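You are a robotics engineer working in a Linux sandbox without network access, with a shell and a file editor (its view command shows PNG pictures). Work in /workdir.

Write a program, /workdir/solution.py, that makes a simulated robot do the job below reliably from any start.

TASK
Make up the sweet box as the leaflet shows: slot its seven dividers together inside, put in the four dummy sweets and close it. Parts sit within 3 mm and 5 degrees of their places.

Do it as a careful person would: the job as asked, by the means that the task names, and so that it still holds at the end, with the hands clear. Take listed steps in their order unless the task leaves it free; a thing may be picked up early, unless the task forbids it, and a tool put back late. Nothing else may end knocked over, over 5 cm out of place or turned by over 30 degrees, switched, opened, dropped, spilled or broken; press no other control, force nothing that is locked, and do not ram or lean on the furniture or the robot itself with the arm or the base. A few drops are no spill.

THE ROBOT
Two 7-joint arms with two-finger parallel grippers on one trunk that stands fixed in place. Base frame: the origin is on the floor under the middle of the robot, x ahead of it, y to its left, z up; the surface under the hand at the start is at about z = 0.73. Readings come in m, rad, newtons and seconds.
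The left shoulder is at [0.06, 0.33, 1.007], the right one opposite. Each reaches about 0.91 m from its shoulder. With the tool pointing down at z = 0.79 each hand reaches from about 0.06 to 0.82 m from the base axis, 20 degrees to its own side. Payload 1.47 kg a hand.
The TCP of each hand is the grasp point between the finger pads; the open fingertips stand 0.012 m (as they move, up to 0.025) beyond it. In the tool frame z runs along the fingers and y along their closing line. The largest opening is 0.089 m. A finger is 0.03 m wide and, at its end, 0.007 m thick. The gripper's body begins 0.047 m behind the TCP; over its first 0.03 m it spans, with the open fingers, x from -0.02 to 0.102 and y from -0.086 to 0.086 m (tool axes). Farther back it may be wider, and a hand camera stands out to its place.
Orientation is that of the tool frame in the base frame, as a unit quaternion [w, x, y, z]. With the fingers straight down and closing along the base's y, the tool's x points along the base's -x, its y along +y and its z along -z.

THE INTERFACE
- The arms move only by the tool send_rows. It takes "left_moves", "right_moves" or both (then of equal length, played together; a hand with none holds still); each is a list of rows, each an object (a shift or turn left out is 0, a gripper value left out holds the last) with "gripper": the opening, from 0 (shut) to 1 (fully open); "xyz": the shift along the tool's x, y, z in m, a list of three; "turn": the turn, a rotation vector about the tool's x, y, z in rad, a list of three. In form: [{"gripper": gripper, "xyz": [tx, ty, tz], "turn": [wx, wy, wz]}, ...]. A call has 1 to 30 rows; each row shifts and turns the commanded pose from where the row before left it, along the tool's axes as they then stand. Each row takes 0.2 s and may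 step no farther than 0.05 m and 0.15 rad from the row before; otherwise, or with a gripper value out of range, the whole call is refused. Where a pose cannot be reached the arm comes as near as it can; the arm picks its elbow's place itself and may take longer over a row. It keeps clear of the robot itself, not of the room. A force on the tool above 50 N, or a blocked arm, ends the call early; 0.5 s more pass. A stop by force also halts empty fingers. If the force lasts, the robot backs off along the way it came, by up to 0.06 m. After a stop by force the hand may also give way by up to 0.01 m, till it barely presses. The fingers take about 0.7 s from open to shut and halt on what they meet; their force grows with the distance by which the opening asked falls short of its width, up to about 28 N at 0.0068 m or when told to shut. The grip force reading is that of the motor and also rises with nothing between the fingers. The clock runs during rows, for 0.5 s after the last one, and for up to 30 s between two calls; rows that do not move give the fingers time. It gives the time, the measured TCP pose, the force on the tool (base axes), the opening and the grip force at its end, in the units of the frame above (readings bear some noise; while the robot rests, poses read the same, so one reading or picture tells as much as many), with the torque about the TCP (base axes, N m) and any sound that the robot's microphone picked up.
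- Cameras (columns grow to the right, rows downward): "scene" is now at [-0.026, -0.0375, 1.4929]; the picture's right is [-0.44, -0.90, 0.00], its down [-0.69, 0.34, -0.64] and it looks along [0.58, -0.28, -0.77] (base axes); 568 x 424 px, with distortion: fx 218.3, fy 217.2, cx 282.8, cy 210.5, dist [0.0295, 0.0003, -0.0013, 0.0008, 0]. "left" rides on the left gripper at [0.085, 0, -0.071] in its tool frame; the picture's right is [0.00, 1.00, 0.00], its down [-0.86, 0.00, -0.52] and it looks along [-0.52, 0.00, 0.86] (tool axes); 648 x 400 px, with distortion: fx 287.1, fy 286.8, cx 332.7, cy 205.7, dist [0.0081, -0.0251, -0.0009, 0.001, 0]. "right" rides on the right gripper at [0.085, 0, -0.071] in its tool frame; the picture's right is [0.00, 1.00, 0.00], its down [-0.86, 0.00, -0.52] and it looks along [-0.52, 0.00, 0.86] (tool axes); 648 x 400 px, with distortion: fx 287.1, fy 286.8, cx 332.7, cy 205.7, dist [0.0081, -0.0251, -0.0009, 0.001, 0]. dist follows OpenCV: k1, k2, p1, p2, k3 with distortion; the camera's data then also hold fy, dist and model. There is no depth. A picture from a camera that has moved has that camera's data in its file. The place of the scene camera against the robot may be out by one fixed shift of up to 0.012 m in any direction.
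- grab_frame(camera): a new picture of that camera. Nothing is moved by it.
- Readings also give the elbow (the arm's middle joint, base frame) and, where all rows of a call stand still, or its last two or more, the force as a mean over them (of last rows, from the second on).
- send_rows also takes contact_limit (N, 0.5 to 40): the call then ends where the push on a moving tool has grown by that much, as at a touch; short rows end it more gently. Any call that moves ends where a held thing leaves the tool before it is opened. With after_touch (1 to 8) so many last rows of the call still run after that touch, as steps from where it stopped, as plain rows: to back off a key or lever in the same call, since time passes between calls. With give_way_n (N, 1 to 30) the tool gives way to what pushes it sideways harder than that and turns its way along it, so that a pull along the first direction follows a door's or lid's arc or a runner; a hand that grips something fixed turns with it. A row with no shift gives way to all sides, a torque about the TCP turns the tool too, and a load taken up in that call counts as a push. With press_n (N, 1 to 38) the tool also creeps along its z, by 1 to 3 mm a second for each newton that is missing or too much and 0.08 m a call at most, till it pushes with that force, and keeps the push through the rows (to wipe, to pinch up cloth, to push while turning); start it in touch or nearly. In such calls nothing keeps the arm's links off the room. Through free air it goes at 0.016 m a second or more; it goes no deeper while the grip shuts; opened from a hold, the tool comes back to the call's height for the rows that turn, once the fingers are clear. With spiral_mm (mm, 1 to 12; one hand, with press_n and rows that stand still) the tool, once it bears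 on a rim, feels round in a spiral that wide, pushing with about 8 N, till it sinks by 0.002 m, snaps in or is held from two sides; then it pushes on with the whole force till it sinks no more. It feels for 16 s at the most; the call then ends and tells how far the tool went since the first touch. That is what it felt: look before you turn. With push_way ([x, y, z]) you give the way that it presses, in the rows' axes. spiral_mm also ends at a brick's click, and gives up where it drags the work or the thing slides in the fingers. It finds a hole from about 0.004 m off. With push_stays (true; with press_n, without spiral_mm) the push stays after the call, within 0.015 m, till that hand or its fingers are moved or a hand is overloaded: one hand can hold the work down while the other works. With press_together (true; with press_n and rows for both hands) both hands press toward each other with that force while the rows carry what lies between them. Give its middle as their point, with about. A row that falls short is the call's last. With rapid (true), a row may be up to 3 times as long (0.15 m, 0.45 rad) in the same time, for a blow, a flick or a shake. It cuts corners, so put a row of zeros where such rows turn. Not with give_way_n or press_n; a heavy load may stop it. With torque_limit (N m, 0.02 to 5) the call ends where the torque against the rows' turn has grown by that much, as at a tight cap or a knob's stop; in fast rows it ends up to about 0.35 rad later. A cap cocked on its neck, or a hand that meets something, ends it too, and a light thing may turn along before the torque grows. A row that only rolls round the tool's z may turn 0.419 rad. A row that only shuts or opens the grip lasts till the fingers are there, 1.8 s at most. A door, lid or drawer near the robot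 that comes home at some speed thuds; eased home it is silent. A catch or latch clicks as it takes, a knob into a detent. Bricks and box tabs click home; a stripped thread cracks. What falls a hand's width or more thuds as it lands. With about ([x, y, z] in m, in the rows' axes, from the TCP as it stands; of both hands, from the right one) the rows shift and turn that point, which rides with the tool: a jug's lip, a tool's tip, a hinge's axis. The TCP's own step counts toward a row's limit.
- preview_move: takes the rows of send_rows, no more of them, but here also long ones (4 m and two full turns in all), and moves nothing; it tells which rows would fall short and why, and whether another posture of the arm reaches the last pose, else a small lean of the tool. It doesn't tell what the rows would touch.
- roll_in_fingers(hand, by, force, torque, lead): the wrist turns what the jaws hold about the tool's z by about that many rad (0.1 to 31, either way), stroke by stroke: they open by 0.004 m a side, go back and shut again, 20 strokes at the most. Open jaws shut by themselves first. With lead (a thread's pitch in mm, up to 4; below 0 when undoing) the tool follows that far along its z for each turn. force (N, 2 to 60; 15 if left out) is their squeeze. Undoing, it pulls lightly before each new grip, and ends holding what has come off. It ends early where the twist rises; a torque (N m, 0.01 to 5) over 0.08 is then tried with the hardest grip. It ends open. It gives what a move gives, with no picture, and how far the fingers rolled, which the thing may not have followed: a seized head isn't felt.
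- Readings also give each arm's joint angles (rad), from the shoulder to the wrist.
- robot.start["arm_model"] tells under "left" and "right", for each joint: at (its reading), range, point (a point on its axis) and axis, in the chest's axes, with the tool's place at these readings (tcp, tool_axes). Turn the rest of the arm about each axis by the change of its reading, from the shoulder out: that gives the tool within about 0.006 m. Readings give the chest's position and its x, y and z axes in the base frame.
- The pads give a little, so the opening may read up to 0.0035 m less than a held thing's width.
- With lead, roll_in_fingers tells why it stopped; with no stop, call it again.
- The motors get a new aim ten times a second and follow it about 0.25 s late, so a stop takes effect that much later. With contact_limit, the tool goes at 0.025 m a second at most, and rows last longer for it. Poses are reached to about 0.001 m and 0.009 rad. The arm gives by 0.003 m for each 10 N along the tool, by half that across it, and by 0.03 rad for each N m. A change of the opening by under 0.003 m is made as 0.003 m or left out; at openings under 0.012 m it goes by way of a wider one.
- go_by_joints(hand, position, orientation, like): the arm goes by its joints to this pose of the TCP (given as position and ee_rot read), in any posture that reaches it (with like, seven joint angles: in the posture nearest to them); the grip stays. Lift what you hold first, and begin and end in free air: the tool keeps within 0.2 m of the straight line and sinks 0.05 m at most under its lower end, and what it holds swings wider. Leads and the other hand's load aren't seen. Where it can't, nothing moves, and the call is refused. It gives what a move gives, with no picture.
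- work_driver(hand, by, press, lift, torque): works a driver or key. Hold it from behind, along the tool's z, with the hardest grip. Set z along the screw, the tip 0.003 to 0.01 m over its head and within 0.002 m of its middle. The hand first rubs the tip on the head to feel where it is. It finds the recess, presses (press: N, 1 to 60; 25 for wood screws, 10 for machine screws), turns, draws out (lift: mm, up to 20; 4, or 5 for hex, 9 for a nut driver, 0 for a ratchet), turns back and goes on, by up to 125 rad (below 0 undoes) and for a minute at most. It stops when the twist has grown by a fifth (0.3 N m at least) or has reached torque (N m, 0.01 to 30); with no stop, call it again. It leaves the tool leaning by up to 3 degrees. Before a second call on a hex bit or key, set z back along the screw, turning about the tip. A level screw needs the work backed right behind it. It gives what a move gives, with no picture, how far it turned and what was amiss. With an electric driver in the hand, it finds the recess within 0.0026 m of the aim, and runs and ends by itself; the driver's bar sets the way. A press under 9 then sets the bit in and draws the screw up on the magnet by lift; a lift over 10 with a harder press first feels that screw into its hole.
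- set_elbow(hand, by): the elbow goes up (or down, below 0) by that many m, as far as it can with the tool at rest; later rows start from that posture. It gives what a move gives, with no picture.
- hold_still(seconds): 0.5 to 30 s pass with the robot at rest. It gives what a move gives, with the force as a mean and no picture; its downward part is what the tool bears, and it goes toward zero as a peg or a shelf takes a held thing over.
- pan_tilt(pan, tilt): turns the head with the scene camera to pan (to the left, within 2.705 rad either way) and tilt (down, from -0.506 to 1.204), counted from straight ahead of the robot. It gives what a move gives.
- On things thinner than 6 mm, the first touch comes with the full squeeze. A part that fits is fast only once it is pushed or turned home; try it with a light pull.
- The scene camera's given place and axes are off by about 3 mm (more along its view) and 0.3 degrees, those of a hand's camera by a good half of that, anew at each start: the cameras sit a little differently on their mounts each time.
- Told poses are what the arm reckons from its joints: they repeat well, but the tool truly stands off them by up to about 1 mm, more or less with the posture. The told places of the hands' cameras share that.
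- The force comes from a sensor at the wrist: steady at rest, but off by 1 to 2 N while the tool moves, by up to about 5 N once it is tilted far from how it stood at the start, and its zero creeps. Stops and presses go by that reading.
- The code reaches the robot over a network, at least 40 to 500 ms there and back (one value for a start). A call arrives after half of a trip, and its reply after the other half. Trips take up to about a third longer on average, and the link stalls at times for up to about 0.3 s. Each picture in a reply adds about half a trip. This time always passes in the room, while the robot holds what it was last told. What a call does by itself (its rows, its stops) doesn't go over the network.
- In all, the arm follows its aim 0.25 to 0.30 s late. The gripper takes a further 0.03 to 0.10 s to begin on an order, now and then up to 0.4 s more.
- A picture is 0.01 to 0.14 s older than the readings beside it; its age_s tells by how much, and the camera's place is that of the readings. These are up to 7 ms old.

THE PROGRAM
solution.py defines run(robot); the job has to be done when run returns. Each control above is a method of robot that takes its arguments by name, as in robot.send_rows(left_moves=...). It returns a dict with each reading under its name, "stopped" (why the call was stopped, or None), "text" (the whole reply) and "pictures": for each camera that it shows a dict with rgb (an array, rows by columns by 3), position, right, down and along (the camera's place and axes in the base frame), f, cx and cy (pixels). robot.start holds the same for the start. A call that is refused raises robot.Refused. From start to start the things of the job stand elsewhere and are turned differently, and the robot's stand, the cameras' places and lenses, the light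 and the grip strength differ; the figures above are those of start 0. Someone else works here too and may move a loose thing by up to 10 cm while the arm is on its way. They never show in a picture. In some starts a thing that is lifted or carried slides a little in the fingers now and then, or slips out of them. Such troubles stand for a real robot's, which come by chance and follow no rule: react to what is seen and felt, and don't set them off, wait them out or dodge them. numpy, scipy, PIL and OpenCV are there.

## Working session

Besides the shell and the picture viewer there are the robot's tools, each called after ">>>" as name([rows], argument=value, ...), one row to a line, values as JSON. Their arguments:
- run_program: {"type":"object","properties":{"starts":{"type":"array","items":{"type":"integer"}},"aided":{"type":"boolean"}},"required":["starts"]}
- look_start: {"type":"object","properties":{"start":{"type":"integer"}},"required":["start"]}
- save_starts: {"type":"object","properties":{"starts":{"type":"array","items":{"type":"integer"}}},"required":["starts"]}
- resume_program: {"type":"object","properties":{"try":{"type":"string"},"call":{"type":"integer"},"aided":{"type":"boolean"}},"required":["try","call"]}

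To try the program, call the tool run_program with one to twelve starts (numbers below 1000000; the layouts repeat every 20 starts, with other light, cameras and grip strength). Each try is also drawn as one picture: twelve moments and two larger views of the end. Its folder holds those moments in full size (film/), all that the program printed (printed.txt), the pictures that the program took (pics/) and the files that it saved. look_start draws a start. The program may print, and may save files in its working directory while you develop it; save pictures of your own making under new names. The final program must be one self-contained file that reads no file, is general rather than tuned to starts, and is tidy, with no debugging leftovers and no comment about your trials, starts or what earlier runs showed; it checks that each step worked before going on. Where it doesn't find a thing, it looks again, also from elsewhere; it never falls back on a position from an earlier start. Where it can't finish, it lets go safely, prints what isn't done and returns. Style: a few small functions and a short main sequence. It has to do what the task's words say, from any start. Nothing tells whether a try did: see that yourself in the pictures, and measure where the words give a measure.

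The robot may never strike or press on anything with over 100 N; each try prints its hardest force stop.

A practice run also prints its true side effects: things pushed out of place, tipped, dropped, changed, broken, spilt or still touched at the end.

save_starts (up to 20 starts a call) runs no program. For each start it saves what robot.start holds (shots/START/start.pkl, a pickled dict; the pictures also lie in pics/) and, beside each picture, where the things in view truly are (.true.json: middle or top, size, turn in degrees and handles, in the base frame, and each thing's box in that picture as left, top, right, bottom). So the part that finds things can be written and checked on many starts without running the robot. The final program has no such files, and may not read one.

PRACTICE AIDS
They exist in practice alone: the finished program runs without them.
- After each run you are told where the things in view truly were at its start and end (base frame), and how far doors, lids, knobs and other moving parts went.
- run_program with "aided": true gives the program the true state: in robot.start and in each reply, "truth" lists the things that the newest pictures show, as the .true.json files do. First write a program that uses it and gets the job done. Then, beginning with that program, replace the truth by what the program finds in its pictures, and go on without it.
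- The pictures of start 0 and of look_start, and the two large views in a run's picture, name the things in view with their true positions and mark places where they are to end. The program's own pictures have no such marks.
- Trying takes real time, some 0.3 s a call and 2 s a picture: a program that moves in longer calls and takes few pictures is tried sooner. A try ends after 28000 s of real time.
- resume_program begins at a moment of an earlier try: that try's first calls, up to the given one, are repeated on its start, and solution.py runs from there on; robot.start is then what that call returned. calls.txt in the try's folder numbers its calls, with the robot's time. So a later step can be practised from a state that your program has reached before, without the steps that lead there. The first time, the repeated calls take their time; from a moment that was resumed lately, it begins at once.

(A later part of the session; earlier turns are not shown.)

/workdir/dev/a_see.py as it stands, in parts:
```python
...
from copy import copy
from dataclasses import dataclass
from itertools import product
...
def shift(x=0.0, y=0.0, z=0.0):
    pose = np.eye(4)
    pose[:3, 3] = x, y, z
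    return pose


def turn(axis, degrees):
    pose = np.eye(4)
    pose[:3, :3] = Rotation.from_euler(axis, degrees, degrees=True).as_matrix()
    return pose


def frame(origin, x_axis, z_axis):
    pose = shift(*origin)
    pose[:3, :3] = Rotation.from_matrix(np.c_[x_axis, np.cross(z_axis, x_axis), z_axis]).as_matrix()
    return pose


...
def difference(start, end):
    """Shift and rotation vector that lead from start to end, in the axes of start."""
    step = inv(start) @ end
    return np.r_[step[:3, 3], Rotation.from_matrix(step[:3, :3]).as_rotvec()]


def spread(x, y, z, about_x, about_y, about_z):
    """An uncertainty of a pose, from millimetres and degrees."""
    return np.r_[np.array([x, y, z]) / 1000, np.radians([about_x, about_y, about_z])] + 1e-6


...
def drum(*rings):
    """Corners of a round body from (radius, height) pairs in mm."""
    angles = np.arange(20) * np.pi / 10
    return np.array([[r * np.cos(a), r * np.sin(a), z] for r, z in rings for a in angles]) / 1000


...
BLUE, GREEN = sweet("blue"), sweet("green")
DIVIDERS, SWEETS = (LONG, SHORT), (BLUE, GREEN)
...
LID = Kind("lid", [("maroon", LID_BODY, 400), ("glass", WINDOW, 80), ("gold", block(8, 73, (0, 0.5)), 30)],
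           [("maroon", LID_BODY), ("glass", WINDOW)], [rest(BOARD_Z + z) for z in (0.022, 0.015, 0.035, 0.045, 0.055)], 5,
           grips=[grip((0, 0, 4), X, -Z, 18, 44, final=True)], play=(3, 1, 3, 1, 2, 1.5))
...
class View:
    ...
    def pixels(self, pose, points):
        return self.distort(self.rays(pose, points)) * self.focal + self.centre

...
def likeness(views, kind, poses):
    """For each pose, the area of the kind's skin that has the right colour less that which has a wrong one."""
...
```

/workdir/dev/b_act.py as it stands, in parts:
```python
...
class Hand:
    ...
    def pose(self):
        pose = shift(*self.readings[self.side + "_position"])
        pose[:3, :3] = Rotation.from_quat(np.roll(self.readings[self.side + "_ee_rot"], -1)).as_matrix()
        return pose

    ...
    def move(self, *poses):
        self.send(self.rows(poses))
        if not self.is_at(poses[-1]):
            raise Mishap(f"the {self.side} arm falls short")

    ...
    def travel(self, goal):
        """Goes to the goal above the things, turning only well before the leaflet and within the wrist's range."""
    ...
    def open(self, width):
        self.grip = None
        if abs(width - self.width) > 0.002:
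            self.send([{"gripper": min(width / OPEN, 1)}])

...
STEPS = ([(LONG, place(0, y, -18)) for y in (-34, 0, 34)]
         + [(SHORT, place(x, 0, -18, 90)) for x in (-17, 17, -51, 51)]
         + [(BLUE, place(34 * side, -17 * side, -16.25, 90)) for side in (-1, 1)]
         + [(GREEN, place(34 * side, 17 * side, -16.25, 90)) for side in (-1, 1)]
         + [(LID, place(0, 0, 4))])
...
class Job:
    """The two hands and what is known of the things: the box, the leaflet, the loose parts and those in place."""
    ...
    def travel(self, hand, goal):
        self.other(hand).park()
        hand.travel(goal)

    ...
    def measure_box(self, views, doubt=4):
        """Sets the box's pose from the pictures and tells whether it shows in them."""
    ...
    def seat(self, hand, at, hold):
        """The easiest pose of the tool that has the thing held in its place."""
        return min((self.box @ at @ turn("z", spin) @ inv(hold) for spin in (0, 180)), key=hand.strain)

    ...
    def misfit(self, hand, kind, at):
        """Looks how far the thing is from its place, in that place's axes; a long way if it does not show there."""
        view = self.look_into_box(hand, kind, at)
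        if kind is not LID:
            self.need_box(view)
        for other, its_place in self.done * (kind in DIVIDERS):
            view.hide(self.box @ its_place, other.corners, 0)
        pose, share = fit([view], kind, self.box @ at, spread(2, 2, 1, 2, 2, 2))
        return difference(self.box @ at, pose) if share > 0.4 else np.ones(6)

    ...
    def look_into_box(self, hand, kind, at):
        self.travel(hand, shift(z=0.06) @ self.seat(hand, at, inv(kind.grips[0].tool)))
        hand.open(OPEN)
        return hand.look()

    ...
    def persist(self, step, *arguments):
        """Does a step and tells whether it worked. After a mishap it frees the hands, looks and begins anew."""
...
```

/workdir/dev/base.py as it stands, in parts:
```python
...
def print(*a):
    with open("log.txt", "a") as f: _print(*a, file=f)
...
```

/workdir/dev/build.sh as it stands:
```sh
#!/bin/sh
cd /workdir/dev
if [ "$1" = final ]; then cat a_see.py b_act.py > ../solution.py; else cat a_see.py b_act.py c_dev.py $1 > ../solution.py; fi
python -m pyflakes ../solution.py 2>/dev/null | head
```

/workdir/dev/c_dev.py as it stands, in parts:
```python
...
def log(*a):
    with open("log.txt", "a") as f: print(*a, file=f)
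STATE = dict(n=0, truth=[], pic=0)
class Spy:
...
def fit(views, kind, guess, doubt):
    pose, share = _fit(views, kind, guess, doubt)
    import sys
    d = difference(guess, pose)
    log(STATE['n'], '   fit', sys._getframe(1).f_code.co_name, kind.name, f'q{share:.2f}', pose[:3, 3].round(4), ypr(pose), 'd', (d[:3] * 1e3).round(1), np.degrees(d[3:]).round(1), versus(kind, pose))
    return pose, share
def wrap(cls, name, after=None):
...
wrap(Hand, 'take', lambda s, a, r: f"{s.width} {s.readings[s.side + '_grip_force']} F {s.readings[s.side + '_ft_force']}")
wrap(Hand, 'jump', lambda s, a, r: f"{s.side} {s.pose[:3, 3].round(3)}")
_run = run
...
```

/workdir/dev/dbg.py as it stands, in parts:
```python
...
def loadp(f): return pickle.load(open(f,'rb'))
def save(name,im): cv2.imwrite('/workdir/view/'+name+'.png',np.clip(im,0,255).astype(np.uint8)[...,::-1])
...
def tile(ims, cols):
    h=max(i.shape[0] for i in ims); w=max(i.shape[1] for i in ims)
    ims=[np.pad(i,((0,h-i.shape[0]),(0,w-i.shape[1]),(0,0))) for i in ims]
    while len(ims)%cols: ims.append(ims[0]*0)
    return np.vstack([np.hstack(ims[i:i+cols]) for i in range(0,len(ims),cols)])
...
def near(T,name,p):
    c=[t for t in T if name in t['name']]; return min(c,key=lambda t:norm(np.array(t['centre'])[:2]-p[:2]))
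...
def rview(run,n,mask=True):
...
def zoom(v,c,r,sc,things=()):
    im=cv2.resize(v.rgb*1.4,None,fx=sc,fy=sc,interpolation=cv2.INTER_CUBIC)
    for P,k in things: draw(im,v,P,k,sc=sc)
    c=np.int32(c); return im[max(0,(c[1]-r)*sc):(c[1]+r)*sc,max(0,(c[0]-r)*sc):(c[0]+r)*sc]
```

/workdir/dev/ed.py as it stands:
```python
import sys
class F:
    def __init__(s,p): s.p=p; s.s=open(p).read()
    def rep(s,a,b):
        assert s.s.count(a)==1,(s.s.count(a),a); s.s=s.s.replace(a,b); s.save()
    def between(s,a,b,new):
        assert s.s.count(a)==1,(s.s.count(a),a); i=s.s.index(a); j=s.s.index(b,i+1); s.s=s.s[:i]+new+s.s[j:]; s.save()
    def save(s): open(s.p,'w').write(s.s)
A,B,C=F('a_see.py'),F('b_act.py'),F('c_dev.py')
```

View /workdir/view/a.png

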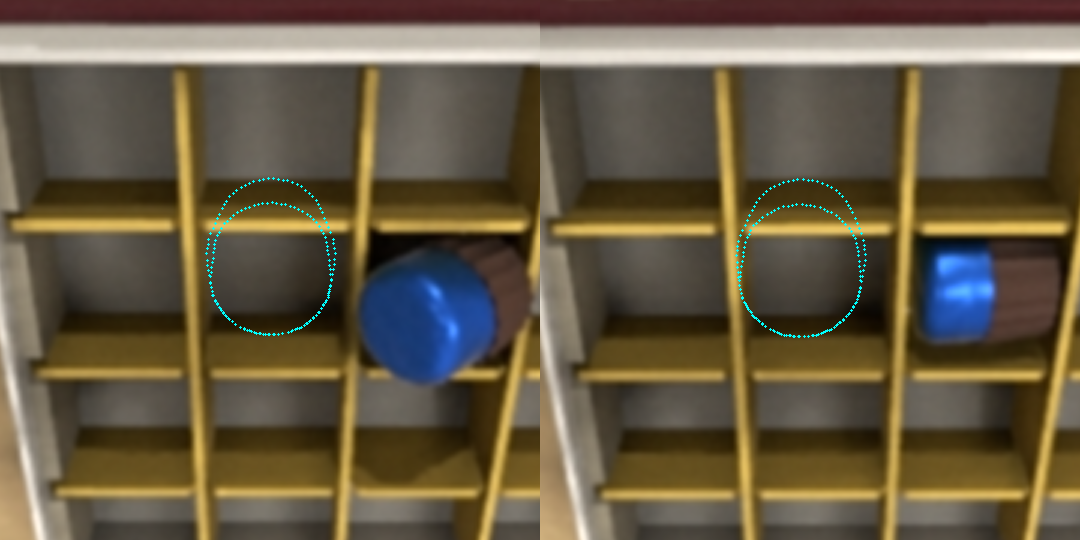

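```bash
cd /workdir/dev; cat > t24.py <<'EOF'
from dbg import *
import re,os
K={'blue':BLUE,'green':GREEN,'lid':LID}
for r in sorted(glob.glob('/workdir/runs/03*')):
    if not os.path.exists(r+'/log.txt'): continue
    out=[]
    for l in open(r+'/log.txt'):
        m=re.match(r'(\d+)\s+fit (?:misfit|check_place) (blue|green|lid).*? q(\S+) \[(.*?)\] \[(.*?)\]',l)
        if not m: continue
        try: v,d=rview(os.path.basename(r),int(m[1]))
        except Exception as e: continue
        P=shift(*map(float,m[4].split())); P[:3,:3]=Rotation.from_euler('ZYX',list(map(float,m[5].split())),degrees=True).as_matrix()
        k=K[m[2]]
        b=[t for t in d['truth'] if t['name']=='sweet box']
        if b and k is not LID: v.box=shift(*b[0]['centre'][:2],.772)@turn('z',b[0]['yaw'])
        out.append('%s q%s L%.2f'%(m[2][0],m[3],likeness([v],k,P[None])[0]/sum(norm(n,axis=1).sum() for _,_,n in k.patches)))
    print(os.path.basename(r),'; '.join(out))
EOF
python t24.py
```

```text
030_start10 
031_start10 
032_start19 b q0.67 L0.07; b q0.68 L0.07; g q0.69 L0.08; g q0.60 L0.08; l q0.93 L0.28
032_start26 b q0.67 L0.07; b q0.66 L0.07; g q0.70 L0.08; g q0.66 L0.08; l q0.96 L0.28
032_start38 b q0.68 L0.09; b q0.68 L0.08; g q0.72 L0.09; g q0.74 L0.08; l q0.96 L0.28
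032_start7 b q0.66 L0.07; b q0.67 L0.07; g q0.72 L0.08; g q0.70 L0.09; l q0.96 L0.28
033_start26 
034_start26 
035_start26 
036_start26 
037_start26 b q0.69 L0.08; b q0.67 L0.07; g q0.70 L0.09; g q0.83 L0.08
038_start26 b q0.34 L-0.18; b q0.34 L-0.18; b q0.38 L-0.18
```

```bash
cd /workdir/dev; python - <<'EOF'
from ed import *
B.rep("""        return difference(self.box @ at, pose) if share > 0.4 else np.ones(6)""","""        shows = share > 0.4 and likeness([view], kind, pose[None])[0] > 0
        return difference(self.box @ at, pose) if shows else np.ones(6)""")
C.rep("""wrap(Hand, 'jump'""","""wrap(Job, 'misfit', lambda s, a, r: f"{(r[:3] * 1e3).round(1)} {np.degrees(r[3:]).round(1)}")
wrap(Hand, 'jump'""")
EOF
cat >> d_drop.py <<'EOF'


def offset_run(robot, first, last, offsets):
    """sets each part down off its place"""
    robot = Spy(robot); job = Job(robot)
    for h in job.hands:
        h.open(max(h.width, 0.02)); h.move(shift(z=max(0.9 - h.pose[2, 3], 0.001)) @ h.pose)
    job.persist(job.get_ready); job.done = STEPS[:first]
    real = Job.insert; st = dict(off=None)
    def insert(self, hand, kind, at):
        off, st['off'] = st['off'] or (0, 0), None
        return real(self, hand, kind, shift(off[0] / 1000, off[1] / 1000) @ at)
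    Job.insert = insert
    for (kind, at), off in zip(STEPS[first:last], offsets):
        st.update(off=off)
        if not job.persist(job.put_in, kind, at): log('GAVE UP'); break
    job.persist(job.free_hands); log('END', STATE['n'])
EOF
cat > d1.py <<'EOF'
TRIES = 4
def run(robot): offset_run(robot, 7, 12, [(2.5, 0), (0, 2.5), (-2.2, 2.2), (2.2, -2.2), (0, 0)])
EOF
cat d_drop.py d1.py > d.py; ./build.sh d.py
```

```text
(no output)
```

>>> resume_program(try="032_start26", call=248, aided=true)

```text
start 26: the program ran to its end; ended at 652 s after 227 calls; force stops 0; side effects: none; picture: runs/039_start26/film.png
truly, at the start (base frame, m): long divider middle [0.428, 0.13, 0.751], turned -90.0 degrees; long divider middle [0.536, 0.13, 0.751], turned -90.0 degrees; long divider middle [0.608, 0.13, 0.751], turned -90.0 degrees; short divider middle [0.392, 0.13, 0.751], turned -90.0 degrees; short divider middle [0.464, 0.13, 0.751], turned -90.0 degrees; short divider middle [0.5, 0.13, 0.751], turned -90.0 degrees; short divider middle [0.572, 0.13, 0.751], turned -90.0 degrees; green dummy sweet middle [0.6, -0.015, 0.753], turned 90.0 degrees; blue dummy sweet middle [0.625, -0.251, 0.753], turned -118.0 degrees; green dummy sweet middle [0.6, -0.135, 0.753], turned 90.0 degrees; blue dummy sweet middle [0.631, -0.092, 0.753], turned 164.0 degrees; window lid middle [0.43, -0.361, 0.758], turned 21.0 degrees; sweet box middle [0.465, -0.105, 0.755], turned -90.0 degrees; divider board middle [0.5, -0.105, 0.739], turned -90.0 degrees; sweet box leaflet middle [0.762, -0.037, 0.863], turned -91.0 degrees
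truly, at the end (base frame, m): long divider middle [0.431, -0.104, 0.754], turned -90.0 degrees; long divider middle [0.465, -0.103, 0.754], turned -90.0 degrees; long divider middle [0.499, -0.103, 0.754], turned -90.0 degrees; short divider middle [0.465, -0.053, 0.754], turned -180.0 degrees; short divider middle [0.465, -0.155, 0.754], turned -180.0 degrees; short divider middle [0.465, -0.087, 0.754], turned -180.0 degrees; short divider middle [0.465, -0.121, 0.754], turned -180.0 degrees; green dummy sweet middle [0.48, -0.139, 0.756], turned 64.0 degrees; blue dummy sweet middle [0.479, -0.07, 0.756], turned -65.0 degrees; green dummy sweet middle [0.448, -0.07, 0.756], turned 122.0 degrees; blue dummy sweet middle [0.447, -0.137, 0.756], turned -171.0 degrees; window lid middle [0.465, -0.104, 0.773], turned 90.0 degrees; sweet box middle [0.464, -0.104, 0.755], turned -90.0 degrees
99 mishap put_in the blue sweet does not sit in its place
```

```bash
cd /workdir/dev; python summ.py 039; grep -E "misfit|centre|feel|MISHAP|insert" ../runs/039_start26/log.txt | cut -c1-200
```

```text
039_start26  | B:R 4(-0.5,-3.5) C(-0.8,-1.1) | B:R 4(-1.2,-1.9) <99 put_in the blue sweet does not sit in its place> | B:(1.2,-2.)(1.2,-2.) C(1.,-0.) | G:L 4(1.,2.4) C(-0.3,0.7) | G:R 5(-1.3,-0.6) | L:R -1(-0.,-0.5) END 227
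39   feel False left [-0.9  0.1  0.3] z 0.7838 F [0.2, -0.4, 0.0] M [0.07, 0.01, 0.02]
42 insert right blue sweet
54   feel True left [-0.1 -0.3  7.1] z 0.7912 F [0.0, -1.0, 1.0] M [0.06, 0.01, 0.02]
61    fit misfit blue sweet q0.68 [ 0.4475 -0.134   0.7561] [-179.8    0.6   -0.2] d [-0.5 -3.5 -0. ] [-0.2  0.6 -0. ] err [ 0.5 -0.   0.1] T yaw -170.0 tilt 0
61   misfit [-0.5 -3.5 -0. ] [-0.2  0.6 -0. ]
61 centre right
64   feel True left [-0.1  0.3  3.6] z 0.7907 F [-0.3, -0.3, 0.7] M [0.03, -0.04, 0.0]
72    fit misfit blue sweet q0.67 [ 0.4479 -0.1363  0.7557] [-179.6    0.4   -0.9] d [-0.8 -1.1 -0.4] [-0.9  0.4  0.2] err [ 0.9  0.7 -0.3] T yaw -171.0 tilt 0
72   misfit [-0.8 -1.1 -0.4] [-0.9  0.4  0.2]
79   feel False left [-1.4 -0.3  0.7] z 0.7842 F [0.2, -0.4, 0.1] M [0.05, 0.03, 0.02]
82 insert right blue sweet
92   feel True left [ 0.5 -0.9  6.8] z 0.7911 F [0.3, -0.4, 1.0] M [0.07, 0.02, 0.0]
99    fit misfit blue sweet q0.36 [ 0.4824 -0.0676  0.7553] [-180.     0.7    0.6] d [-1.2 -1.9 -0.7] [ 0.6  0.7 -0.2] err [ 3.4  0.4 -0.7] T yaw -65.0 tilt 0
99   misfit [1000. 1000. 1000.] [57.3 57.3 57.3]
99 MISHAP in put_in the blue sweet does not sit in its place
108    fit misfit blue sweet q0.64 [ 0.4805 -0.0669  0.7552] [-179.2    0.3   -0.5] d [ 1.2 -2.  -0.7] [-0.5  0.3  0.4] err [ 1.5  1.1 -0.8] T yaw -65.0 tilt 0
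108   misfit [ 1.2 -2.  -0.7] [-0.5  0.3  0.4]
110    fit misfit blue sweet q0.66 [ 0.4806 -0.067   0.7552] [-179.2    0.3   -0.6] d [ 1.2 -2.  -0.7] [-0.6  0.3  0.4] err [ 1.6  1.  -0.8] T yaw -65.0 tilt 0
110   misfit [ 1.2 -2.  -0.7] [-0.6  0.3  0.4]
110 centre left
113   feel True left [0.3 0.7 3.9] z 0.7907 F [0.7, 0.3, 1.0] M [-0.03, 0.09, 0.0]
120    fit misfit blue sweet q0.62 [ 0.4807 -0.0688  0.7553] [-179.3    0.8    0.4] d [ 1.  -0.  -0.9] [0.4 0.8 0.4] err [ 1.7  1.2 -0.7] T yaw -65.0 tilt 0
120   misfit [ 1.  -0.  -0.9] [0.4 0.8 0.4]
127   feel False left [ 0.6 -0.9 -1.1] z 0.7824 F [0.4, -0.4, -0.1] M [0.05, 0.05, 0.0]
130 insert left green sweet
140   feel True left [0.8 0.5 7.3] z 0.7910 F [0.5, 0.4, 0.1] M [-0.03, 0.08, -0.01]
146    fit misfit green sweet q0.64 [ 0.4811 -0.1391  0.7559] [-179.7    0.4    0.1] d [ 1.   2.4 -0.4] [ 0.1  0.4 -0. ] err [ 1.1  0.9 -0.1] T yaw 65.0 tilt 0
146   misfit [ 1.   2.4 -0.4] [ 0.1  0.4 -0. ]
146 centre left
149   feel False left [0.  1.4 2.9] z 0.7902 F [-0.8, 0.0, 4.1] M [0.08, 0.1, 0.01]
157    fit misfit green sweet q0.47 [ 0.4824 -0.1375  0.7554] [-179.4    1.2   -0.3] d [-0.3  0.7 -1.1] [-0.3  1.2  0.3] err [ 2.4  0.5 -0.6] T yaw 64.0 tilt 0
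157   misfit [-0.3  0.7 -1.1] [-0.3  1.2  0.3]
167   feel False left [-0.1  0.2 -0.2] z 0.7833 F [-0.1, -0.5, 0.1] M [0.08, -0.01, 0.02]
170 insert right green sweet
185   feel True left [-1.1 -0.4  7.8] z 0.7912 F [-0.2, -0.9, 1.0] M [0.15, -0.02, 0.01]
192    fit misfit green sweet q0.73 [ 0.4485 -0.0692  0.7556] [-179.4   -0.    -0.4] d [-1.3 -0.6 -0.5] [-0.4 -0.   0.4] err [ 0.5  0.8 -0.4] T yaw 122.0 tilt 0
192   misfit [-1.3 -0.6 -0.5] [-0.4 -0.   0.4]
203   feel False left [-0.3  0.6 -0.4] z 0.7897 F [-0.4, -0.9, 0.5] M [0.14, -0.06, 0.02]
206 insert right lid
216   feel True left [ 0.4 -0.4  2.2] z 0.8045 F [-0.5, -0.5, 0.4] M [0.05, -0.04, 0.08]
223    fit misfit lid q0.96 [ 0.4649 -0.1039  0.7753] [89.9  0.  -0.2] d [-0.  -0.5 -1.1] [-0.2  0.  -0.3] err [-0.1  0.1 -0.2] T yaw 90.0 tilt 0
223   misfit [-0.  -0.5 -1.1] [-0.2  0.  -0.3]
```

```bash
cd /workdir/dev; cat > t24.py <<'EOF'
from dbg import *
import re,os,sys
K={'blue':BLUE,'green':GREEN,'lid':LID}
r=glob.glob('/workdir/runs/'+sys.argv[1]+'*')[0]; ims=[]
for l in open(r+'/log.txt'):
    m=re.match(r'(\d+)\s+fit (?:misfit|check_place) (blue|green).*? q(\S+) \[(.*?)\] \[(.*?)\]',l)
    if not m: continue
    v,d=rview(os.path.basename(r),int(m[1]))
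    P=shift(*map(float,m[4].split())); P[:3,:3]=Rotation.from_euler('ZYX',list(map(float,m[5].split())),degrees=True).as_matrix()
    ims.append(zoom(v,v.pixels(P,np.zeros((1,3)))[0],48,3,[(P,K[m[2]])]))
save('a',tile(ims,5))
EOF
python t24.py 039
```

```text
(no output)
```

View /workdir/view/a.png

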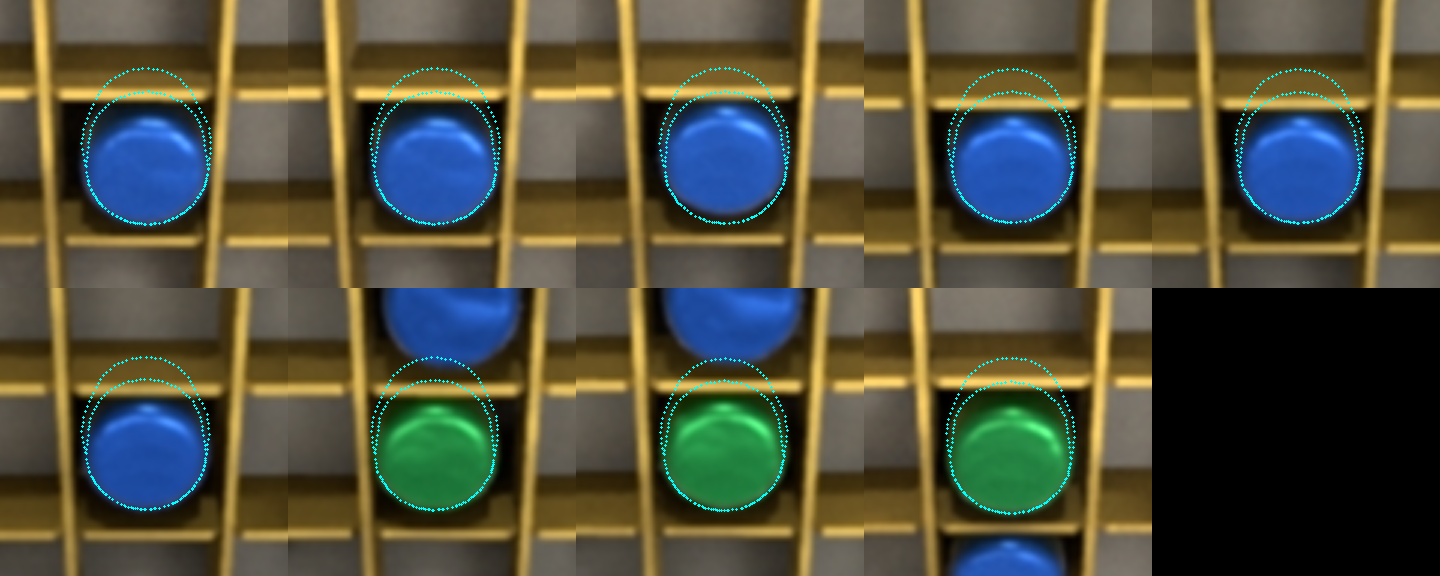

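```bash
cd /workdir/dev; cat > t25.py <<'EOF'
from dbg import *
import re,os,sys
from dataclasses import replace
K={'blue':BLUE,'green':GREEN}
res={}
for r in sorted(sum((glob.glob('/workdir/runs/'+a+'*') for a in sys.argv[1:]),[])):
  if not os.path.exists(r+'/log.txt'): continue
  for l in open(r+'/log.txt'):
    m=re.match(r'(\d+)\s+fit (?:misfit|check_place) (blue|green).*? q(\S+) \[(.*?)\] \[(.*?)\] d \[(.*?)\]',l)
    if not m: continue
    try: v,d=rview(os.path.basename(r),int(m[1]))
    except Exception as e: continue
    P=shift(*map(float,m[4].split())); P[:3,:3]=Rotation.from_euler('ZYX',list(map(float,m[5].split())),degrees=True).as_matrix()
    G=P@shift(*(-np.array(list(map(float,m[6].split())))/1000)); G=frame(G[:3,3],(*G[:2,0],0),Z)
    if not d['truth']: continue
    t=near(d['truth'],m[2],G[:3,3]); c=np.array(t['centre'])
    if norm(c-G[:3,3])>0.01: continue
    k=K[m[2]]
    for name,kk in (('all',k),('cap',replace(k,outlines=k.outlines[1:])),('crown',replace(k,outlines=[(m[2],drum((12.3,8),(12.3,10.6),(11.4,12.8),(9.2,13.75)))])),('crown4',replace(k,outlines=[(m[2],drum((12.3,4),(12.3,10.6),(11.4,12.8),(9.2,13.75)))]))):
        p,q=fit([v],kk,G,spread(2,2,1,2,2,2))
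        e=v.tool[:3,:3].T@(p[:3,3]-c)*1e3
        res.setdefault(name,[]).append(np.r_[e,q])
for n,a in res.items():
    a=np.array(a); print(n,len(a),'mean',a.mean(0).round(2),'sd',a.std(0).round(2),'max',abs(a).max(0).round(2),'minq',a[:,3].min())
EOF
python t25.py 032 037 039
```

```text
all 29 mean [-1.14  0.37  0.42  0.67] sd [0.9  0.46 0.4  0.07] max [4.57 1.26 1.3  0.84] minq 0.4444444444444444
cap 29 mean [-1.    0.38  0.51  0.68] sd [0.57 0.48 0.38 0.04] max [1.76 1.29 1.35 0.84] minq 0.6111111111111112
crown 29 mean [-0.98  0.36  0.75  0.87] sd [0.57 0.46 0.33 0.05] max [1.84 1.26 1.87 0.97] minq 0.7333333333333333
crown4 29 mean [-0.71  0.37  0.26  0.72] sd [0.71 0.47 0.55 0.03] max [1.81 1.26 1.26 0.78] minq 0.6222222222222222
```

```bash
cd /workdir/dev; python - <<'EOF'
from ed import *
A.rep("from dataclasses import dataclass","from dataclasses import dataclass, replace")
B.rep("""        pose, share = fit([view], kind, self.box @ at, spread(2, 2, 1, 2, 2, 2))
""","""        upper_part = replace(kind, outlines=kind.outlines[1:]) if kind in SWEETS else kind
        pose, share = fit([view], upper_part, self.box @ at, spread(2, 2, 1, 2, 2, 2))
""")
B.rep("""        self.travel(hand, shift(z=0.06) @ self.seat(hand, at, inv(kind.grips[0].tool)))
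""","""        above = shift(z=0.06) @ self.seat(hand, at, inv(kind.grips[0].tool))
        self.travel(hand, above @ shift(x=-0.05 * (kind in SWEETS)))
""")
EOF
./build.sh d.py
```

```text
(no output)
```

>>> resume_program(try="032_start26", call=248, aided=true)

```text
start 26: the program ran to its end; ended at 727 s after 279 calls; force stops 0; side effects: none; picture: runs/040_start26/film.png
truly, at the start (base frame, m): long divider middle [0.428, 0.13, 0.751], turned -90.0 degrees; long divider middle [0.536, 0.13, 0.751], turned -90.0 degrees; long divider middle [0.608, 0.13, 0.751], turned -90.0 degrees; short divider middle [0.392, 0.13, 0.751], turned -90.0 degrees; short divider middle [0.464, 0.13, 0.751], turned -90.0 degrees; short divider middle [0.5, 0.13, 0.751], turned -90.0 degrees; short divider middle [0.572, 0.13, 0.751], turned -90.0 degrees; green dummy sweet middle [0.6, -0.015, 0.753], turned 90.0 degrees; blue dummy sweet middle [0.625, -0.251, 0.753], turned -118.0 degrees; green dummy sweet middle [0.6, -0.135, 0.753], turned 90.0 degrees; blue dummy sweet middle [0.631, -0.092, 0.753], turned 164.0 degrees; window lid middle [0.43, -0.361, 0.758], turned 21.0 degrees; sweet box middle [0.465, -0.105, 0.755], turned -90.0 degrees; divider board middle [0.5, -0.105, 0.739], turned -90.0 degrees; sweet box leaflet middle [0.762, -0.037, 0.863], turned -91.0 degrees
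truly, at the end (base frame, m): long divider middle [0.431, -0.103, 0.754], turned -90.0 degrees; long divider middle [0.464, -0.103, 0.754], turned -90.0 degrees; long divider middle [0.499, -0.103, 0.754], turned -90.0 degrees; short divider middle [0.464, -0.053, 0.754], turned -180.0 degrees; short divider middle [0.465, -0.155, 0.754], turned -180.0 degrees; short divider middle [0.465, -0.087, 0.754], turned -180.0 degrees; short divider middle [0.464, -0.121, 0.754], turned -180.0 degrees; green dummy sweet middle [0.479, -0.137, 0.756], turned 108.0 degrees; blue dummy sweet middle [0.484, -0.069, 0.756], turned -64.0 degrees; green dummy sweet middle [0.448, -0.07, 0.756], turned 134.0 degrees; blue dummy sweet middle [0.447, -0.136, 0.756], turned -166.0 degrees; window lid middle [0.464, -0.104, 0.773], turned 90.0 degrees; sweet box middle [0.464, -0.104, 0.755], turned -90.0 degrees
205 mishap put_in the green sweet does not sit in its place
```

```bash
cd /workdir/dev; python summ.py 040; grep -E "misfit|centre|feel|MISHAP|insert|measure_box" ../runs/040_start26/log.txt | cut -c1-200; python t24.py 040
```

```text
040_start26  | B:R 4(-0.6,-2.7) C(-0.8,-1.8) C(-0.8,-1.1) | B:R 5(1.3,-1.1) | G:R 4(1.,2.2) C(1.,-0.1) | G:R 5(-3.2,0.2) C(-3.2,0.2) C(-3.4,0.3) <205 put_in the green sweet does not sit in its place> | G:(-3.4,0.2)(-3.3,0.1) C(-2.2,0.1) C(-2.2,0.2) | L:R -1(-0.8,-0.2) END 279
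11    fit measure_box box q1.00 [ 0.4644 -0.1028  0.7731] [90.3 -0.  -0.1] d [ 3.9 -0.4  0.6] [-0.1 -0.  -0.1] err [0.5 1.2 1.1] T yaw -90.0 tilt 0
20    fit measure_box box q1.00 [ 0.464  -0.1034  0.7728] [90.2  0.  -0.1] d [-0.6  0.4 -0.3] [-0.1  0.  -0.2] err [0.  0.6 0.8] T yaw -90.0 tilt 0
32    fit measure_box box q0.98 [ 0.4643 -0.1035  0.7724] [90.3  0.   0. ] d [-0.  -0.3 -0.4] [0.  0.  0.1] err [0.3 0.5 0.4] T yaw -90.0 tilt 0
39   feel False left [-0.6 -0.8  0.5] z 0.7840 F [-0.1, -0.4, 0.4] M [0.03, -0.02, 0.02]
42 insert right blue sweet
46    fit measure_box box q0.96 [ 0.4641 -0.1034  0.7726] [90.2  0.  -0.1] d [0.1 0.2 0.2] [-0.1  0.  -0.1] err [0.2 0.6 0.6] T yaw -90.0 tilt 0
52   feel True left [ 0.  -0.1  6.7] z 0.7912 F [0.0, -0.8, 1.2] M [0.02, 0.02, 0.01]
59    fit measure_box box q1.00 [ 0.4648 -0.1034  0.7724] [90.2 -0.  -0.1] d [-0.1 -0.6 -0.3] [-0.1 -0.   0. ] err [0.8 0.6 0.4] T yaw -90.0 tilt 0
59    fit misfit blue sweet q0.90 [ 0.4485 -0.1348  0.7548] [-179.9    3.8    0.4] d [-0.6 -2.7 -1.3] [ 0.4  3.8 -0.1] err [ 1.5  0.2 -1.2] T yaw -166.0 tilt 0
59   misfit [-0.6 -2.7 -1.3] [ 0.4  3.8 -0.1]
59 centre right
64   feel True left [-0.3 -1.   3.6] z 0.7907 F [-0.1, 0.0, 0.7] M [-0.05, -0.04, 0.01]
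72    fit measure_box box q1.00 [ 0.4646 -0.1033  0.7722] [90.2 -0.  -0.1] d [ 0.2  0.1 -0.2] [-0.1 -0.  -0. ] err [0.6 0.7 0.2] T yaw -90.0 tilt 0
72    fit misfit blue sweet q0.94 [ 0.4485 -0.1355  0.7547] [-179.9    4.     0.4] d [-0.8 -1.8 -1.3] [ 0.4  4.  -0.1] err [ 1.5  0.5 -1.3] T yaw -166.0 tilt 0
72   misfit [-0.8 -1.8 -1.3] [ 0.4  4.  -0.1]
72 centre right
77   feel True left [ 0.4 -0.   3.7] z 0.7906 F [0.2, -0.1, 1.3] M [-0.01, -0.04, 0.01]
85    fit measure_box box q1.00 [ 0.4646 -0.1033  0.7722] [90.1 -0.  -0.1] d [-0.1  0.   0. ] [-0.1 -0.  -0. ] err [0.6 0.7 0.2] T yaw -90.0 tilt 0
85    fit misfit blue sweet q0.88 [ 0.4484 -0.1362  0.7542] [180.    3.8   0.2] d [-0.8 -1.1 -1.8] [ 0.2  3.8 -0.2] err [ 1.4  0.8 -1.8] T yaw -166.0 tilt 0
85   misfit [-0.8 -1.1 -1.8] [ 0.2  3.8 -0.2]
92   feel False left [ 0.   0.7 -0.2] z 0.7833 F [0.1, -0.6, 0.0] M [0.09, 0.02, 0.01]
95 insert right blue sweet
99    fit measure_box box q1.00 [ 0.4642 -0.1037  0.7722] [90.2 -0.  -0.1] d [-0.4  0.4 -0. ] [-0.1 -0.   0.1] err [0.3 0.3 0.2] T yaw -90.0 tilt 0
105   feel True left [ 0.2 -0.4  7.9] z 0.7914 F [0.1, -0.2, 1.3] M [0.03, -0.03, 0.01]
112    fit measure_box box q1.00 [ 0.4643 -0.1036  0.7718] [90.1 -0.  -0. ] d [ 0.1 -0.1 -0.4] [-0.  -0.  -0.1] err [ 0.3  0.4 -0.2] T yaw -90.0 tilt 0
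112    fit misfit blue sweet q0.99 [ 0.4799 -0.0685  0.7539] [-179.8    3.7   -0.3] d [ 1.3 -1.1 -1.6] [-0.3  3.7  0.1] err [ 1.9  0.5 -2.1] T yaw -64.0 tilt 0
112   misfit [ 1.3 -1.1 -1.6] [-0.3  3.7  0.1]
119   feel False left [-0.6 -0.  -0.1] z 0.7834 F [-0.2, 0.0, 0.6] M [0.01, -0.05, 0.01]
122 insert right green sweet
126    fit measure_box box q1.00 [ 0.464  -0.1034  0.7724] [90.2  0.  -0.1] d [0.2 0.3 0.6] [-0.1  0.   0.1] err [0.1 0.6 0.4] T yaw -90.0 tilt 0
134   feel True left [0.6 0.3 7.2] z 0.7913 F [-0.3, 0.1, 0.6] M [0.02, -0.06, 0.01]
141    fit measure_box box q1.00 [ 0.4643 -0.1033  0.7721] [90.2 -0.  -0. ] d [ 0.1 -0.3 -0.3] [-0. -0. -0.] err [0.4 0.7 0.1] T yaw -90.0 tilt 0
141    fit misfit green sweet q0.97 [ 0.4805 -0.1394  0.7548] [-180.     3.7   -0.5] d [ 1.   2.2 -1.1] [-0.5  3.7 -0.1] err [ 1.5  0.6 -1.2] T yaw 108.0 tilt 0
141   misfit [ 1.   2.2 -1.1] [-0.5  3.7 -0.1]
141 centre right
146   feel True left [-0.5 -1.1  4.3] z 0.7911 F [0.0, -0.1, 1.2] M [0.02, -0.04, 0.02]
154    fit measure_box box q1.00 [ 0.4643 -0.1033  0.7721] [90.2 -0.  -0. ] d [-0.  0.  0.] [-0. -0. -0.] err [0.3 0.7 0.1] T yaw -90.0 tilt 0
154    fit misfit green sweet q0.92 [ 0.4805 -0.1372  0.7547] [179.8   2.8   0.2] d [ 1.  -0.1 -1.2] [ 0.2  2.8 -0.4] err [ 1.5 -0.2 -1.3] T yaw 108.0 tilt 0
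154   misfit [ 1.  -0.1 -1.2] [ 0.2  2.8 -0.4]
161   feel False left [-0.6  0.1 -0.6] z 0.7829 F [-0.3, -0.2, 0.3] M [0.03, -0.04, 0.01]
164 insert right green sweet
168    fit measure_box box q1.00 [ 0.4643 -0.1036  0.7721] [90.2 -0.  -0.1] d [-0.3  0.  -0. ] [-0.1 -0.   0.1] err [0.3 0.4 0.1] T yaw -90.0 tilt 0
172   feel True left [0.  0.5 7.7] z 0.7912 F [0.0, -0.6, 0.9] M [0.12, -0.01, 0.01]
179    fit measure_box box q1.00 [ 0.4647 -0.1036  0.7722] [90.2 -0.  -0. ] d [-0.  -0.4  0.1] [-0.  -0.  -0.1] err [0.7 0.4 0.2] T yaw -90.0 tilt 0
179    fit misfit green sweet q0.84 [ 0.4507 -0.0698  0.7548] [180.    2.9  -1.1] d [-3.2  0.2 -1.1] [-1.1  2.9 -0.2] err [ 1.7  0.2 -1.2] T yaw 134.0 tilt 0
179   misfit [-3.2  0.2 -1.1] [-1.1  2.9 -0.2]
179 centre right
184   feel True left [-1.   0.5  5.9] z 0.7928 F [-0.2, -0.8, 0.5] M [0.12, -0.02, 0.01]
192    fit measure_box box q1.00 [ 0.4646 -0.1035  0.7721] [90.2 -0.  -0. ] d [ 0.1  0.1 -0. ] [-0. -0. -0.] err [0.6 0.5 0.1] T yaw -90.0 tilt 0
192    fit misfit green sweet q0.83 [ 0.4507 -0.0698  0.7548] [-179.9    3.2   -0.5] d [-3.2  0.2 -1.1] [-0.5  3.2 -0.1] err [ 1.7  0.2 -1.2] T yaw 134.0 tilt 0
192   misfit [-3.2  0.2 -1.1] [-0.5  3.2 -0.1]
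192 centre right
197   feel True left [-0.3 -0.3  6.1] z 0.7929 F [-0.2, -1.0, 0.5] M [0.16, -0.05, 0.02]
205    fit measure_box box q1.00 [ 0.465  -0.1035  0.7721] [90.2 -0.  -0. ] d [-0.  -0.4 -0.1] [-0. -0.  0.] err [1.  0.5 0.1] T yaw -90.0 tilt 0
205    fit misfit green sweet q0.86 [ 0.4512 -0.0698  0.7547] [-179.8    3.4   -0.2] d [-3.4  0.3 -1.1] [-0.2  3.4 -0. ] err [ 2.2  0.2 -1.3] T yaw 134.0 tilt 0
205   misfit [-3.4  0.3 -1.1] [-0.2  3.4 -0. ]
205 MISHAP in put_in the green sweet does not sit in its place
214    fit measure_box box q1.00 [ 0.4653 -0.1029  0.7723] [90.3 -0.  -0. ] d [ 0.6 -0.3  0.2] [-0.  -0.   0.1] err [1.3 1.1 0.3] T yaw -90.0 tilt 0
214    fit misfit green sweet q0.86 [ 0.4515 -0.0692  0.7547] [-179.8    3.2   -0.3] d [-3.4  0.2 -1.3] [-0.3  3.2 -0.1] err [ 2.5  0.8 -1.3] T yaw 134.0 tilt 0
214   misfit [-3.4  0.2 -1.3] [-0.3  3.2 -0.1]
217    fit measure_box box q1.00 [ 0.4651 -0.1028  0.7724] [90.3 -0.  -0. ] d [0.1 0.2 0.1] [-0. -0.  0.] err [1.1 1.2 0.4] T yaw -90.0 tilt 0
217    fit misfit green sweet q0.86 [ 0.4512 -0.069   0.755 ] [-179.6    3.2   -0.8] d [-3.3  0.1 -1.1] [-0.8  3.2  0.1] err [ 2.2  1.  -1. ] T yaw 134.0 tilt 0
217   misfit [-3.3  0.1 -1.1] [-0.8  3.2  0.1]
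217 centre left
222   feel True left [-0.1  0.8  4.3] z 0.7914 F [0.2, -0.1, -0.8] M [0.01, 0.04, -0.01]
230    fit measure_box box q1.00 [ 0.4653 -0.1029  0.7724] [90.3 -0.  -0.1] d [-0.2 -0.2 -0. ] [-0.1 -0.   0. ] err [1.4 1.1 0.4] T yaw -90.0 tilt 0
230    fit misfit green sweet q0.86 [ 0.4503 -0.0692  0.755 ] [-179.8    3.2   -1.1] d [-2.2  0.1 -1.1] [-1.1  3.2 -0.1] err [ 2.3  0.8 -1. ] T yaw 134.0 tilt 0
230   misfit [-2.2  0.1 -1.1] [-1.1  3.2 -0.1]
230 centre left
235   feel True left [0.4 1.6 3.8] z 0.7909 F [-0.1, -0.4, -0.4] M [0.05, -0.01, -0.01]
243    fit measure_box box q1.00 [ 0.4653 -0.103   0.7723] [90.3 -0.  -0. ] d [-0.  0. -0.] [-0. -0. -0.] err [1.3 1.  0.3] T yaw -90.0 tilt 0
243    fit misfit green sweet q0.87 [ 0.4503 -0.0692  0.7548] [-179.7    3.    -1.1] d [-2.2  0.2 -1.3] [-1.1  3.   0. ] err [ 2.3  0.8 -1.2] T yaw 134.0 tilt 0
243   misfit [-2.2  0.2 -1.3] [-1.1  3.   0. ]
250    fit measure_box box q1.00 [ 0.4644 -0.1036  0.7722] [90.2  0.1 -0. ] d [-0.6  1.  -0.1] [-0.   0.1 -0.1] err [0.4 0.4 0.2] T yaw -90.0 tilt 0
257   feel False left [-0.1 -0.3  0.2] z 0.7903 F [-0.2, -0.6, 0.6] M [0.09, -0.03, 0.02]
260 insert right lid
268   feel False left [-0.  -0.4  2.2] z 0.8052 F [-1.5, -1.7, 5.0] M [0.06, 0.04, 0.02]
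275    fit misfit lid q0.96 [ 0.4646 -0.1044  0.7755] [90.4  0.   0. ] d [-0.8 -0.2 -0.7] [0.  0.  0.2] err [ 0.6 -0.4 -0. ] T yaw 90.0 tilt 0
275   misfit [-0.8 -0.2 -0.7] [0.  0.  0.2]
```

View /workdir/view/a.png

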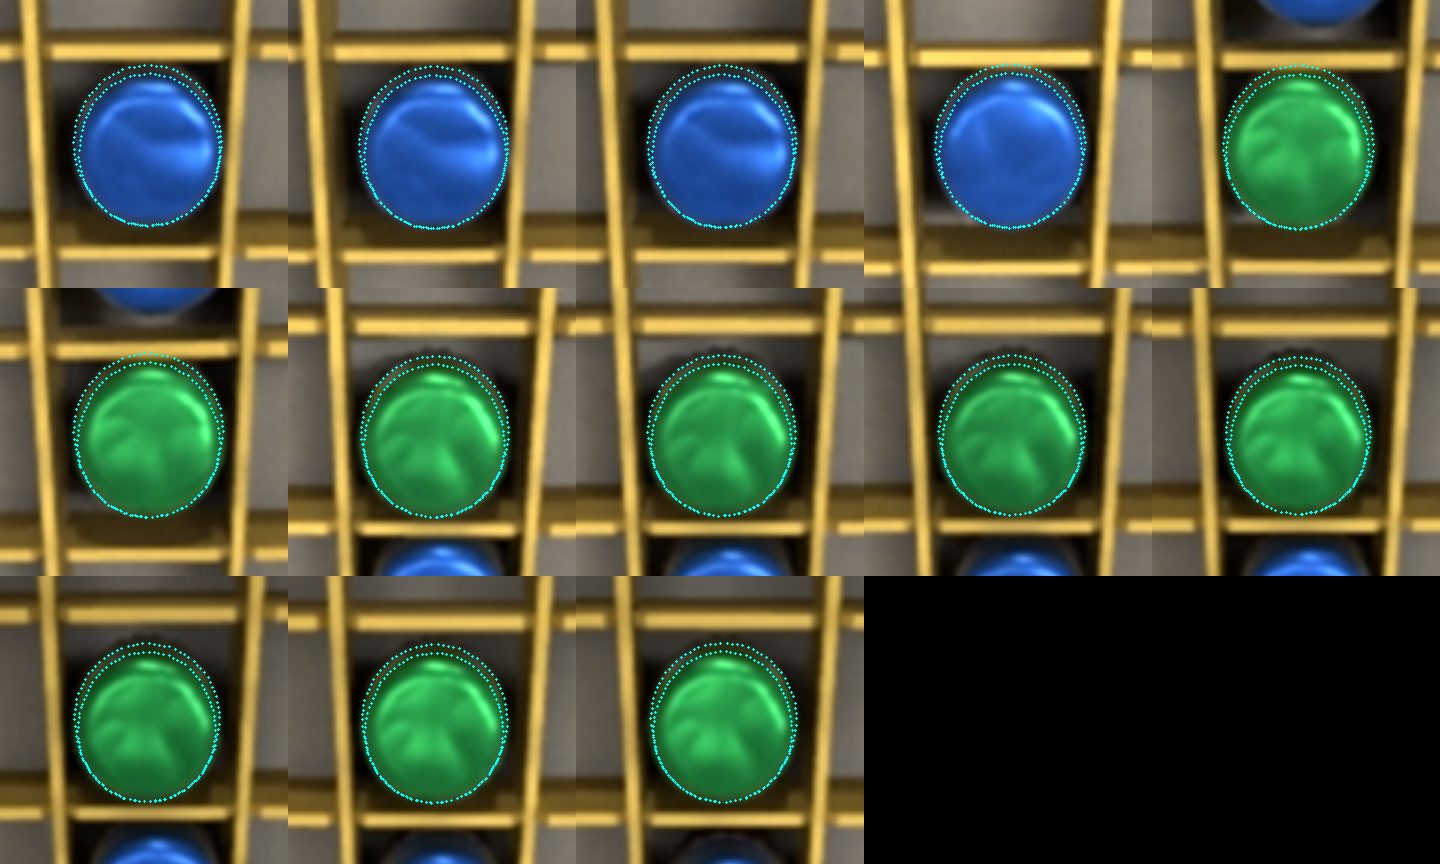

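```bash
cd /workdir/dev; ls ../runs/032_start7 | grep -v pkl; cat > t26.py <<'EOF'
from dbg import *
import re,os,sys
from dataclasses import replace
K={'blue':BLUE,'green':GREEN}
res={}
for r in sorted(sum((glob.glob('/workdir/runs/'+a+'*') for a in sys.argv[1:]),[])):
  if not os.path.exists(r+'/log.txt'): continue
  box=None
  for l in open(r+'/log.txt'):
    m=re.match(r'(\d+)\s+fit measure_box.* err \[(.*?)\]',l)
    if m: be=np.array(list(map(float,m[2].split())))
    m=re.match(r'(\d+)\s+fit (?:misfit|check_place) (blue|green).*? q(\S+) \[(.*?)\] \[(.*?)\] d \[(.*?)\]',l)
    if not m: continue
    try: v,d=rview(os.path.basename(r),int(m[1]))
    except Exception as e: continue
    P=shift(*map(float,m[4].split())); P[:3,:3]=Rotation.from_euler('ZYX',list(map(float,m[5].split())),degrees=True).as_matrix()
    G=P@shift(*(-np.array(list(map(float,m[6].split())))/1000)); G=frame(G[:3,3],(*G[:2,0],0),Z)
    if not d['truth']: continue
    t=near(d['truth'],m[2],G[:3,3]); c=np.array(t['centre'])
    if norm(c-G[:3,3])>0.01: continue
    k=K[m[2]]
    cr=lambda z: replace(k,outlines=[(m[2],drum((12.3,z),(12.3,10.6),(11.4,12.8),(9.2,13.75)))])
    for name,kk in (('all',k),('cap',replace(k,outlines=k.outlines[1:])),('crown9',cr(9)),('crown6',cr(6))):
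      for sp in ((2,2,1,2,2,2),(2,2,.3,.3,.3,.3)):
        p,q=fit([v],kk,G,spread(*sp))
        e=v.tool[:3,:3].T@((p[:3,3]-c)*1e3-be)
        res.setdefault(name+str(sp),[]).append(np.r_[e,q])
for n,a in res.items():
    a=np.array(a); print(n,len(a),'mean',a.mean(0).round(2),'sd',a.std(0).round(2),'max',abs(a).max(0).round(2),'minq',a[:,3].min().round(2))
EOF
python t26.py 040; python t26.py 032 037 039
```

```text
calls.txt
film
film.png
log.txt
pics
printed.txt
solution.py
trace.jsonl
all(2, 2, 1, 2, 2, 2) 13 mean [-0.55 -0.32  1.26  0.8 ] sd [0.59 0.3  0.39 0.08] max [1.41 0.83 1.87 0.97] minq 0.71
all(2, 2, 0.3, 0.3, 0.3, 0.3) 13 mean [-0.39 -0.3   0.44  0.75] sd [0.64 0.24 0.1  0.05] max [1.67 0.76 0.6  0.88] minq 0.7
cap(2, 2, 1, 2, 2, 2) 13 mean [-1.08 -0.26  1.58  0.89] sd [0.21 0.23 0.2  0.05] max [1.55 0.87 2.05 0.99] minq 0.84
cap(2, 2, 0.3, 0.3, 0.3, 0.3) 13 mean [-0.36 -0.31  0.5   0.79] sd [0.32 0.25 0.12 0.04] max [1.03 0.94 0.65 0.87] minq 0.71
crown9(2, 2, 1, 2, 2, 2) 13 mean [ 0.04 -0.3   0.67  0.96] sd [0.22 0.22 0.27 0.02] max [0.56 0.74 1.25 1.  ] minq 0.91
crown9(2, 2, 0.3, 0.3, 0.3, 0.3) 13 mean [ 0.02 -0.31  0.4   0.96] sd [0.21 0.21 0.12 0.02] max [0.42 0.8  0.57 1.  ] minq 0.93
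crown6(2, 2, 1, 2, 2, 2) 13 mean [-0.35 -0.29  1.4   0.96] sd [0.2  0.22 0.25 0.02] max [0.91 0.82 1.96 1.  ] minq 0.92
crown6(2, 2, 0.3, 0.3, 0.3, 0.3) 13 mean [-0.23 -0.29  0.5   0.96] sd [0.21 0.22 0.12 0.03] max [0.66 0.82 0.67 1.  ] minq 0.92
all(2, 2, 1, 2, 2, 2) 29 mean [-1.07 -0.09  0.83  0.67] sd [0.83 0.34 0.35 0.07] max [4.17 0.87 1.3  0.84] minq 0.44
all(2, 2, 0.3, 0.3, 0.3, 0.3) 29 mean [-0.83 -0.11  0.32  0.63] sd [0.89 0.36 0.05 0.11] max [4.23 0.89 0.42 0.86] minq 0.36
cap(2, 2, 1, 2, 2, 2) 29 mean [-0.93 -0.09  0.92  0.68] sd [0.5  0.34 0.28 0.04] max [1.84 0.86 1.35 0.84] minq 0.61
cap(2, 2, 0.3, 0.3, 0.3, 0.3) 29 mean [-0.49 -0.1   0.32  0.68] sd [0.43 0.34 0.05 0.05] max [1.28 0.79 0.42 0.86] minq 0.61
crown9(2, 2, 1, 2, 2, 2) 29 mean [-0.71 -0.11  0.89  0.89] sd [0.46 0.34 0.26 0.04] max [1.74 0.95 1.41 0.96] minq 0.79
crown9(2, 2, 0.3, 0.3, 0.3, 0.3) 29 mean [-0.58 -0.11  0.35  0.88] sd [0.47 0.34 0.06 0.04] max [1.55 0.87 0.49 0.96] minq 0.8
crown6(2, 2, 1, 2, 2, 2) 29 mean [-0.71 -0.1   0.78  0.72] sd [0.45 0.34 0.4  0.05] max [1.79 0.92 1.69 0.82] minq 0.66
crown6(2, 2, 0.3, 0.3, 0.3, 0.3) 29 mean [-0.42 -0.1   0.31  0.72] sd [0.4  0.35 0.05 0.04] max [1.26 0.82 0.41 0.79] minq 0.64
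```

```bash
cd /workdir/dev; cat > t27.py <<'EOF'
from dbg import *
import os
for r in sorted(glob.glob('/workdir/runs/0[0-3]*')):
    fs=sorted(glob.glob(r+'/p[0-9]*.pkl'))
    if len(fs)<40: continue
    for f in fs[::-1][:6]:
        T=loadp(f).get('truth') or []
        b=[t for t in T if t['name']=='sweet box']; s=[t for t in T if 'dummy' in t['name']]
        if b and len(s)==4:
            e=[(np.array(t['centre'])-b[0]['centre'])[:2]*1e3 for t in s]
            if max(abs(x[0]) for x in e)<25: print(os.path.basename(r),[(x-np.sign(x)*(17,34)).round(1).tolist() for x in e], b[0]['yaw']); break
EOF
python t27.py
```

```text
017_start2 [[2.0, -1.0], [1.0, 0.0], [2.0, 1.0], [2.0, 0.0]] -90.0
017_start8 [[-0.0, 0.0], [1.0, 1.0], [2.0, 1.0], [1.0, 0.0]] -90.0
018_start29 [[-1.0, 0.0], [-0.0, 0.0], [0.0, 0.0], [0.0, -1.0]] -90.0
018_start38 [[0.0, 1.0], [0.0, 1.0], [-3.0, -3.0], [0.0, 0.0]] -89.0
018_start7 [[-1.0, 0.0], [-1.0, 1.0], [-3.0, 1.0], [-1.0, 1.0]] -90.0
018_start9 [[-0.0, -1.0], [-0.0, 0.0], [0.0, 0.0], [-1.0, 0.0]] -90.0
032_start19 [[-2.0, 0.0], [-1.0, -1.0], [-1.0, 0.0], [-1.0, 0.0]] -90.0
032_start26 [[-1.0, -0.0], [-1.0, -0.0], [-0.0, -0.0], [-0.0, -2.0]] -90.0
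032_start38 [[0.0, 0.0], [-1.0, 2.0], [0.0, -0.0], [-1.0, -0.0]] -90.0
032_start7 [[-1.0, 0.0], [-0.0, 0.0], [-1.0, 0.0], [-1.0, 0.0]] -90.0
037_start26 [[-0.0, 1.0], [-0.0, -1.0], [3.0, -3.0], [-1.0, -0.0]] -90.0
```

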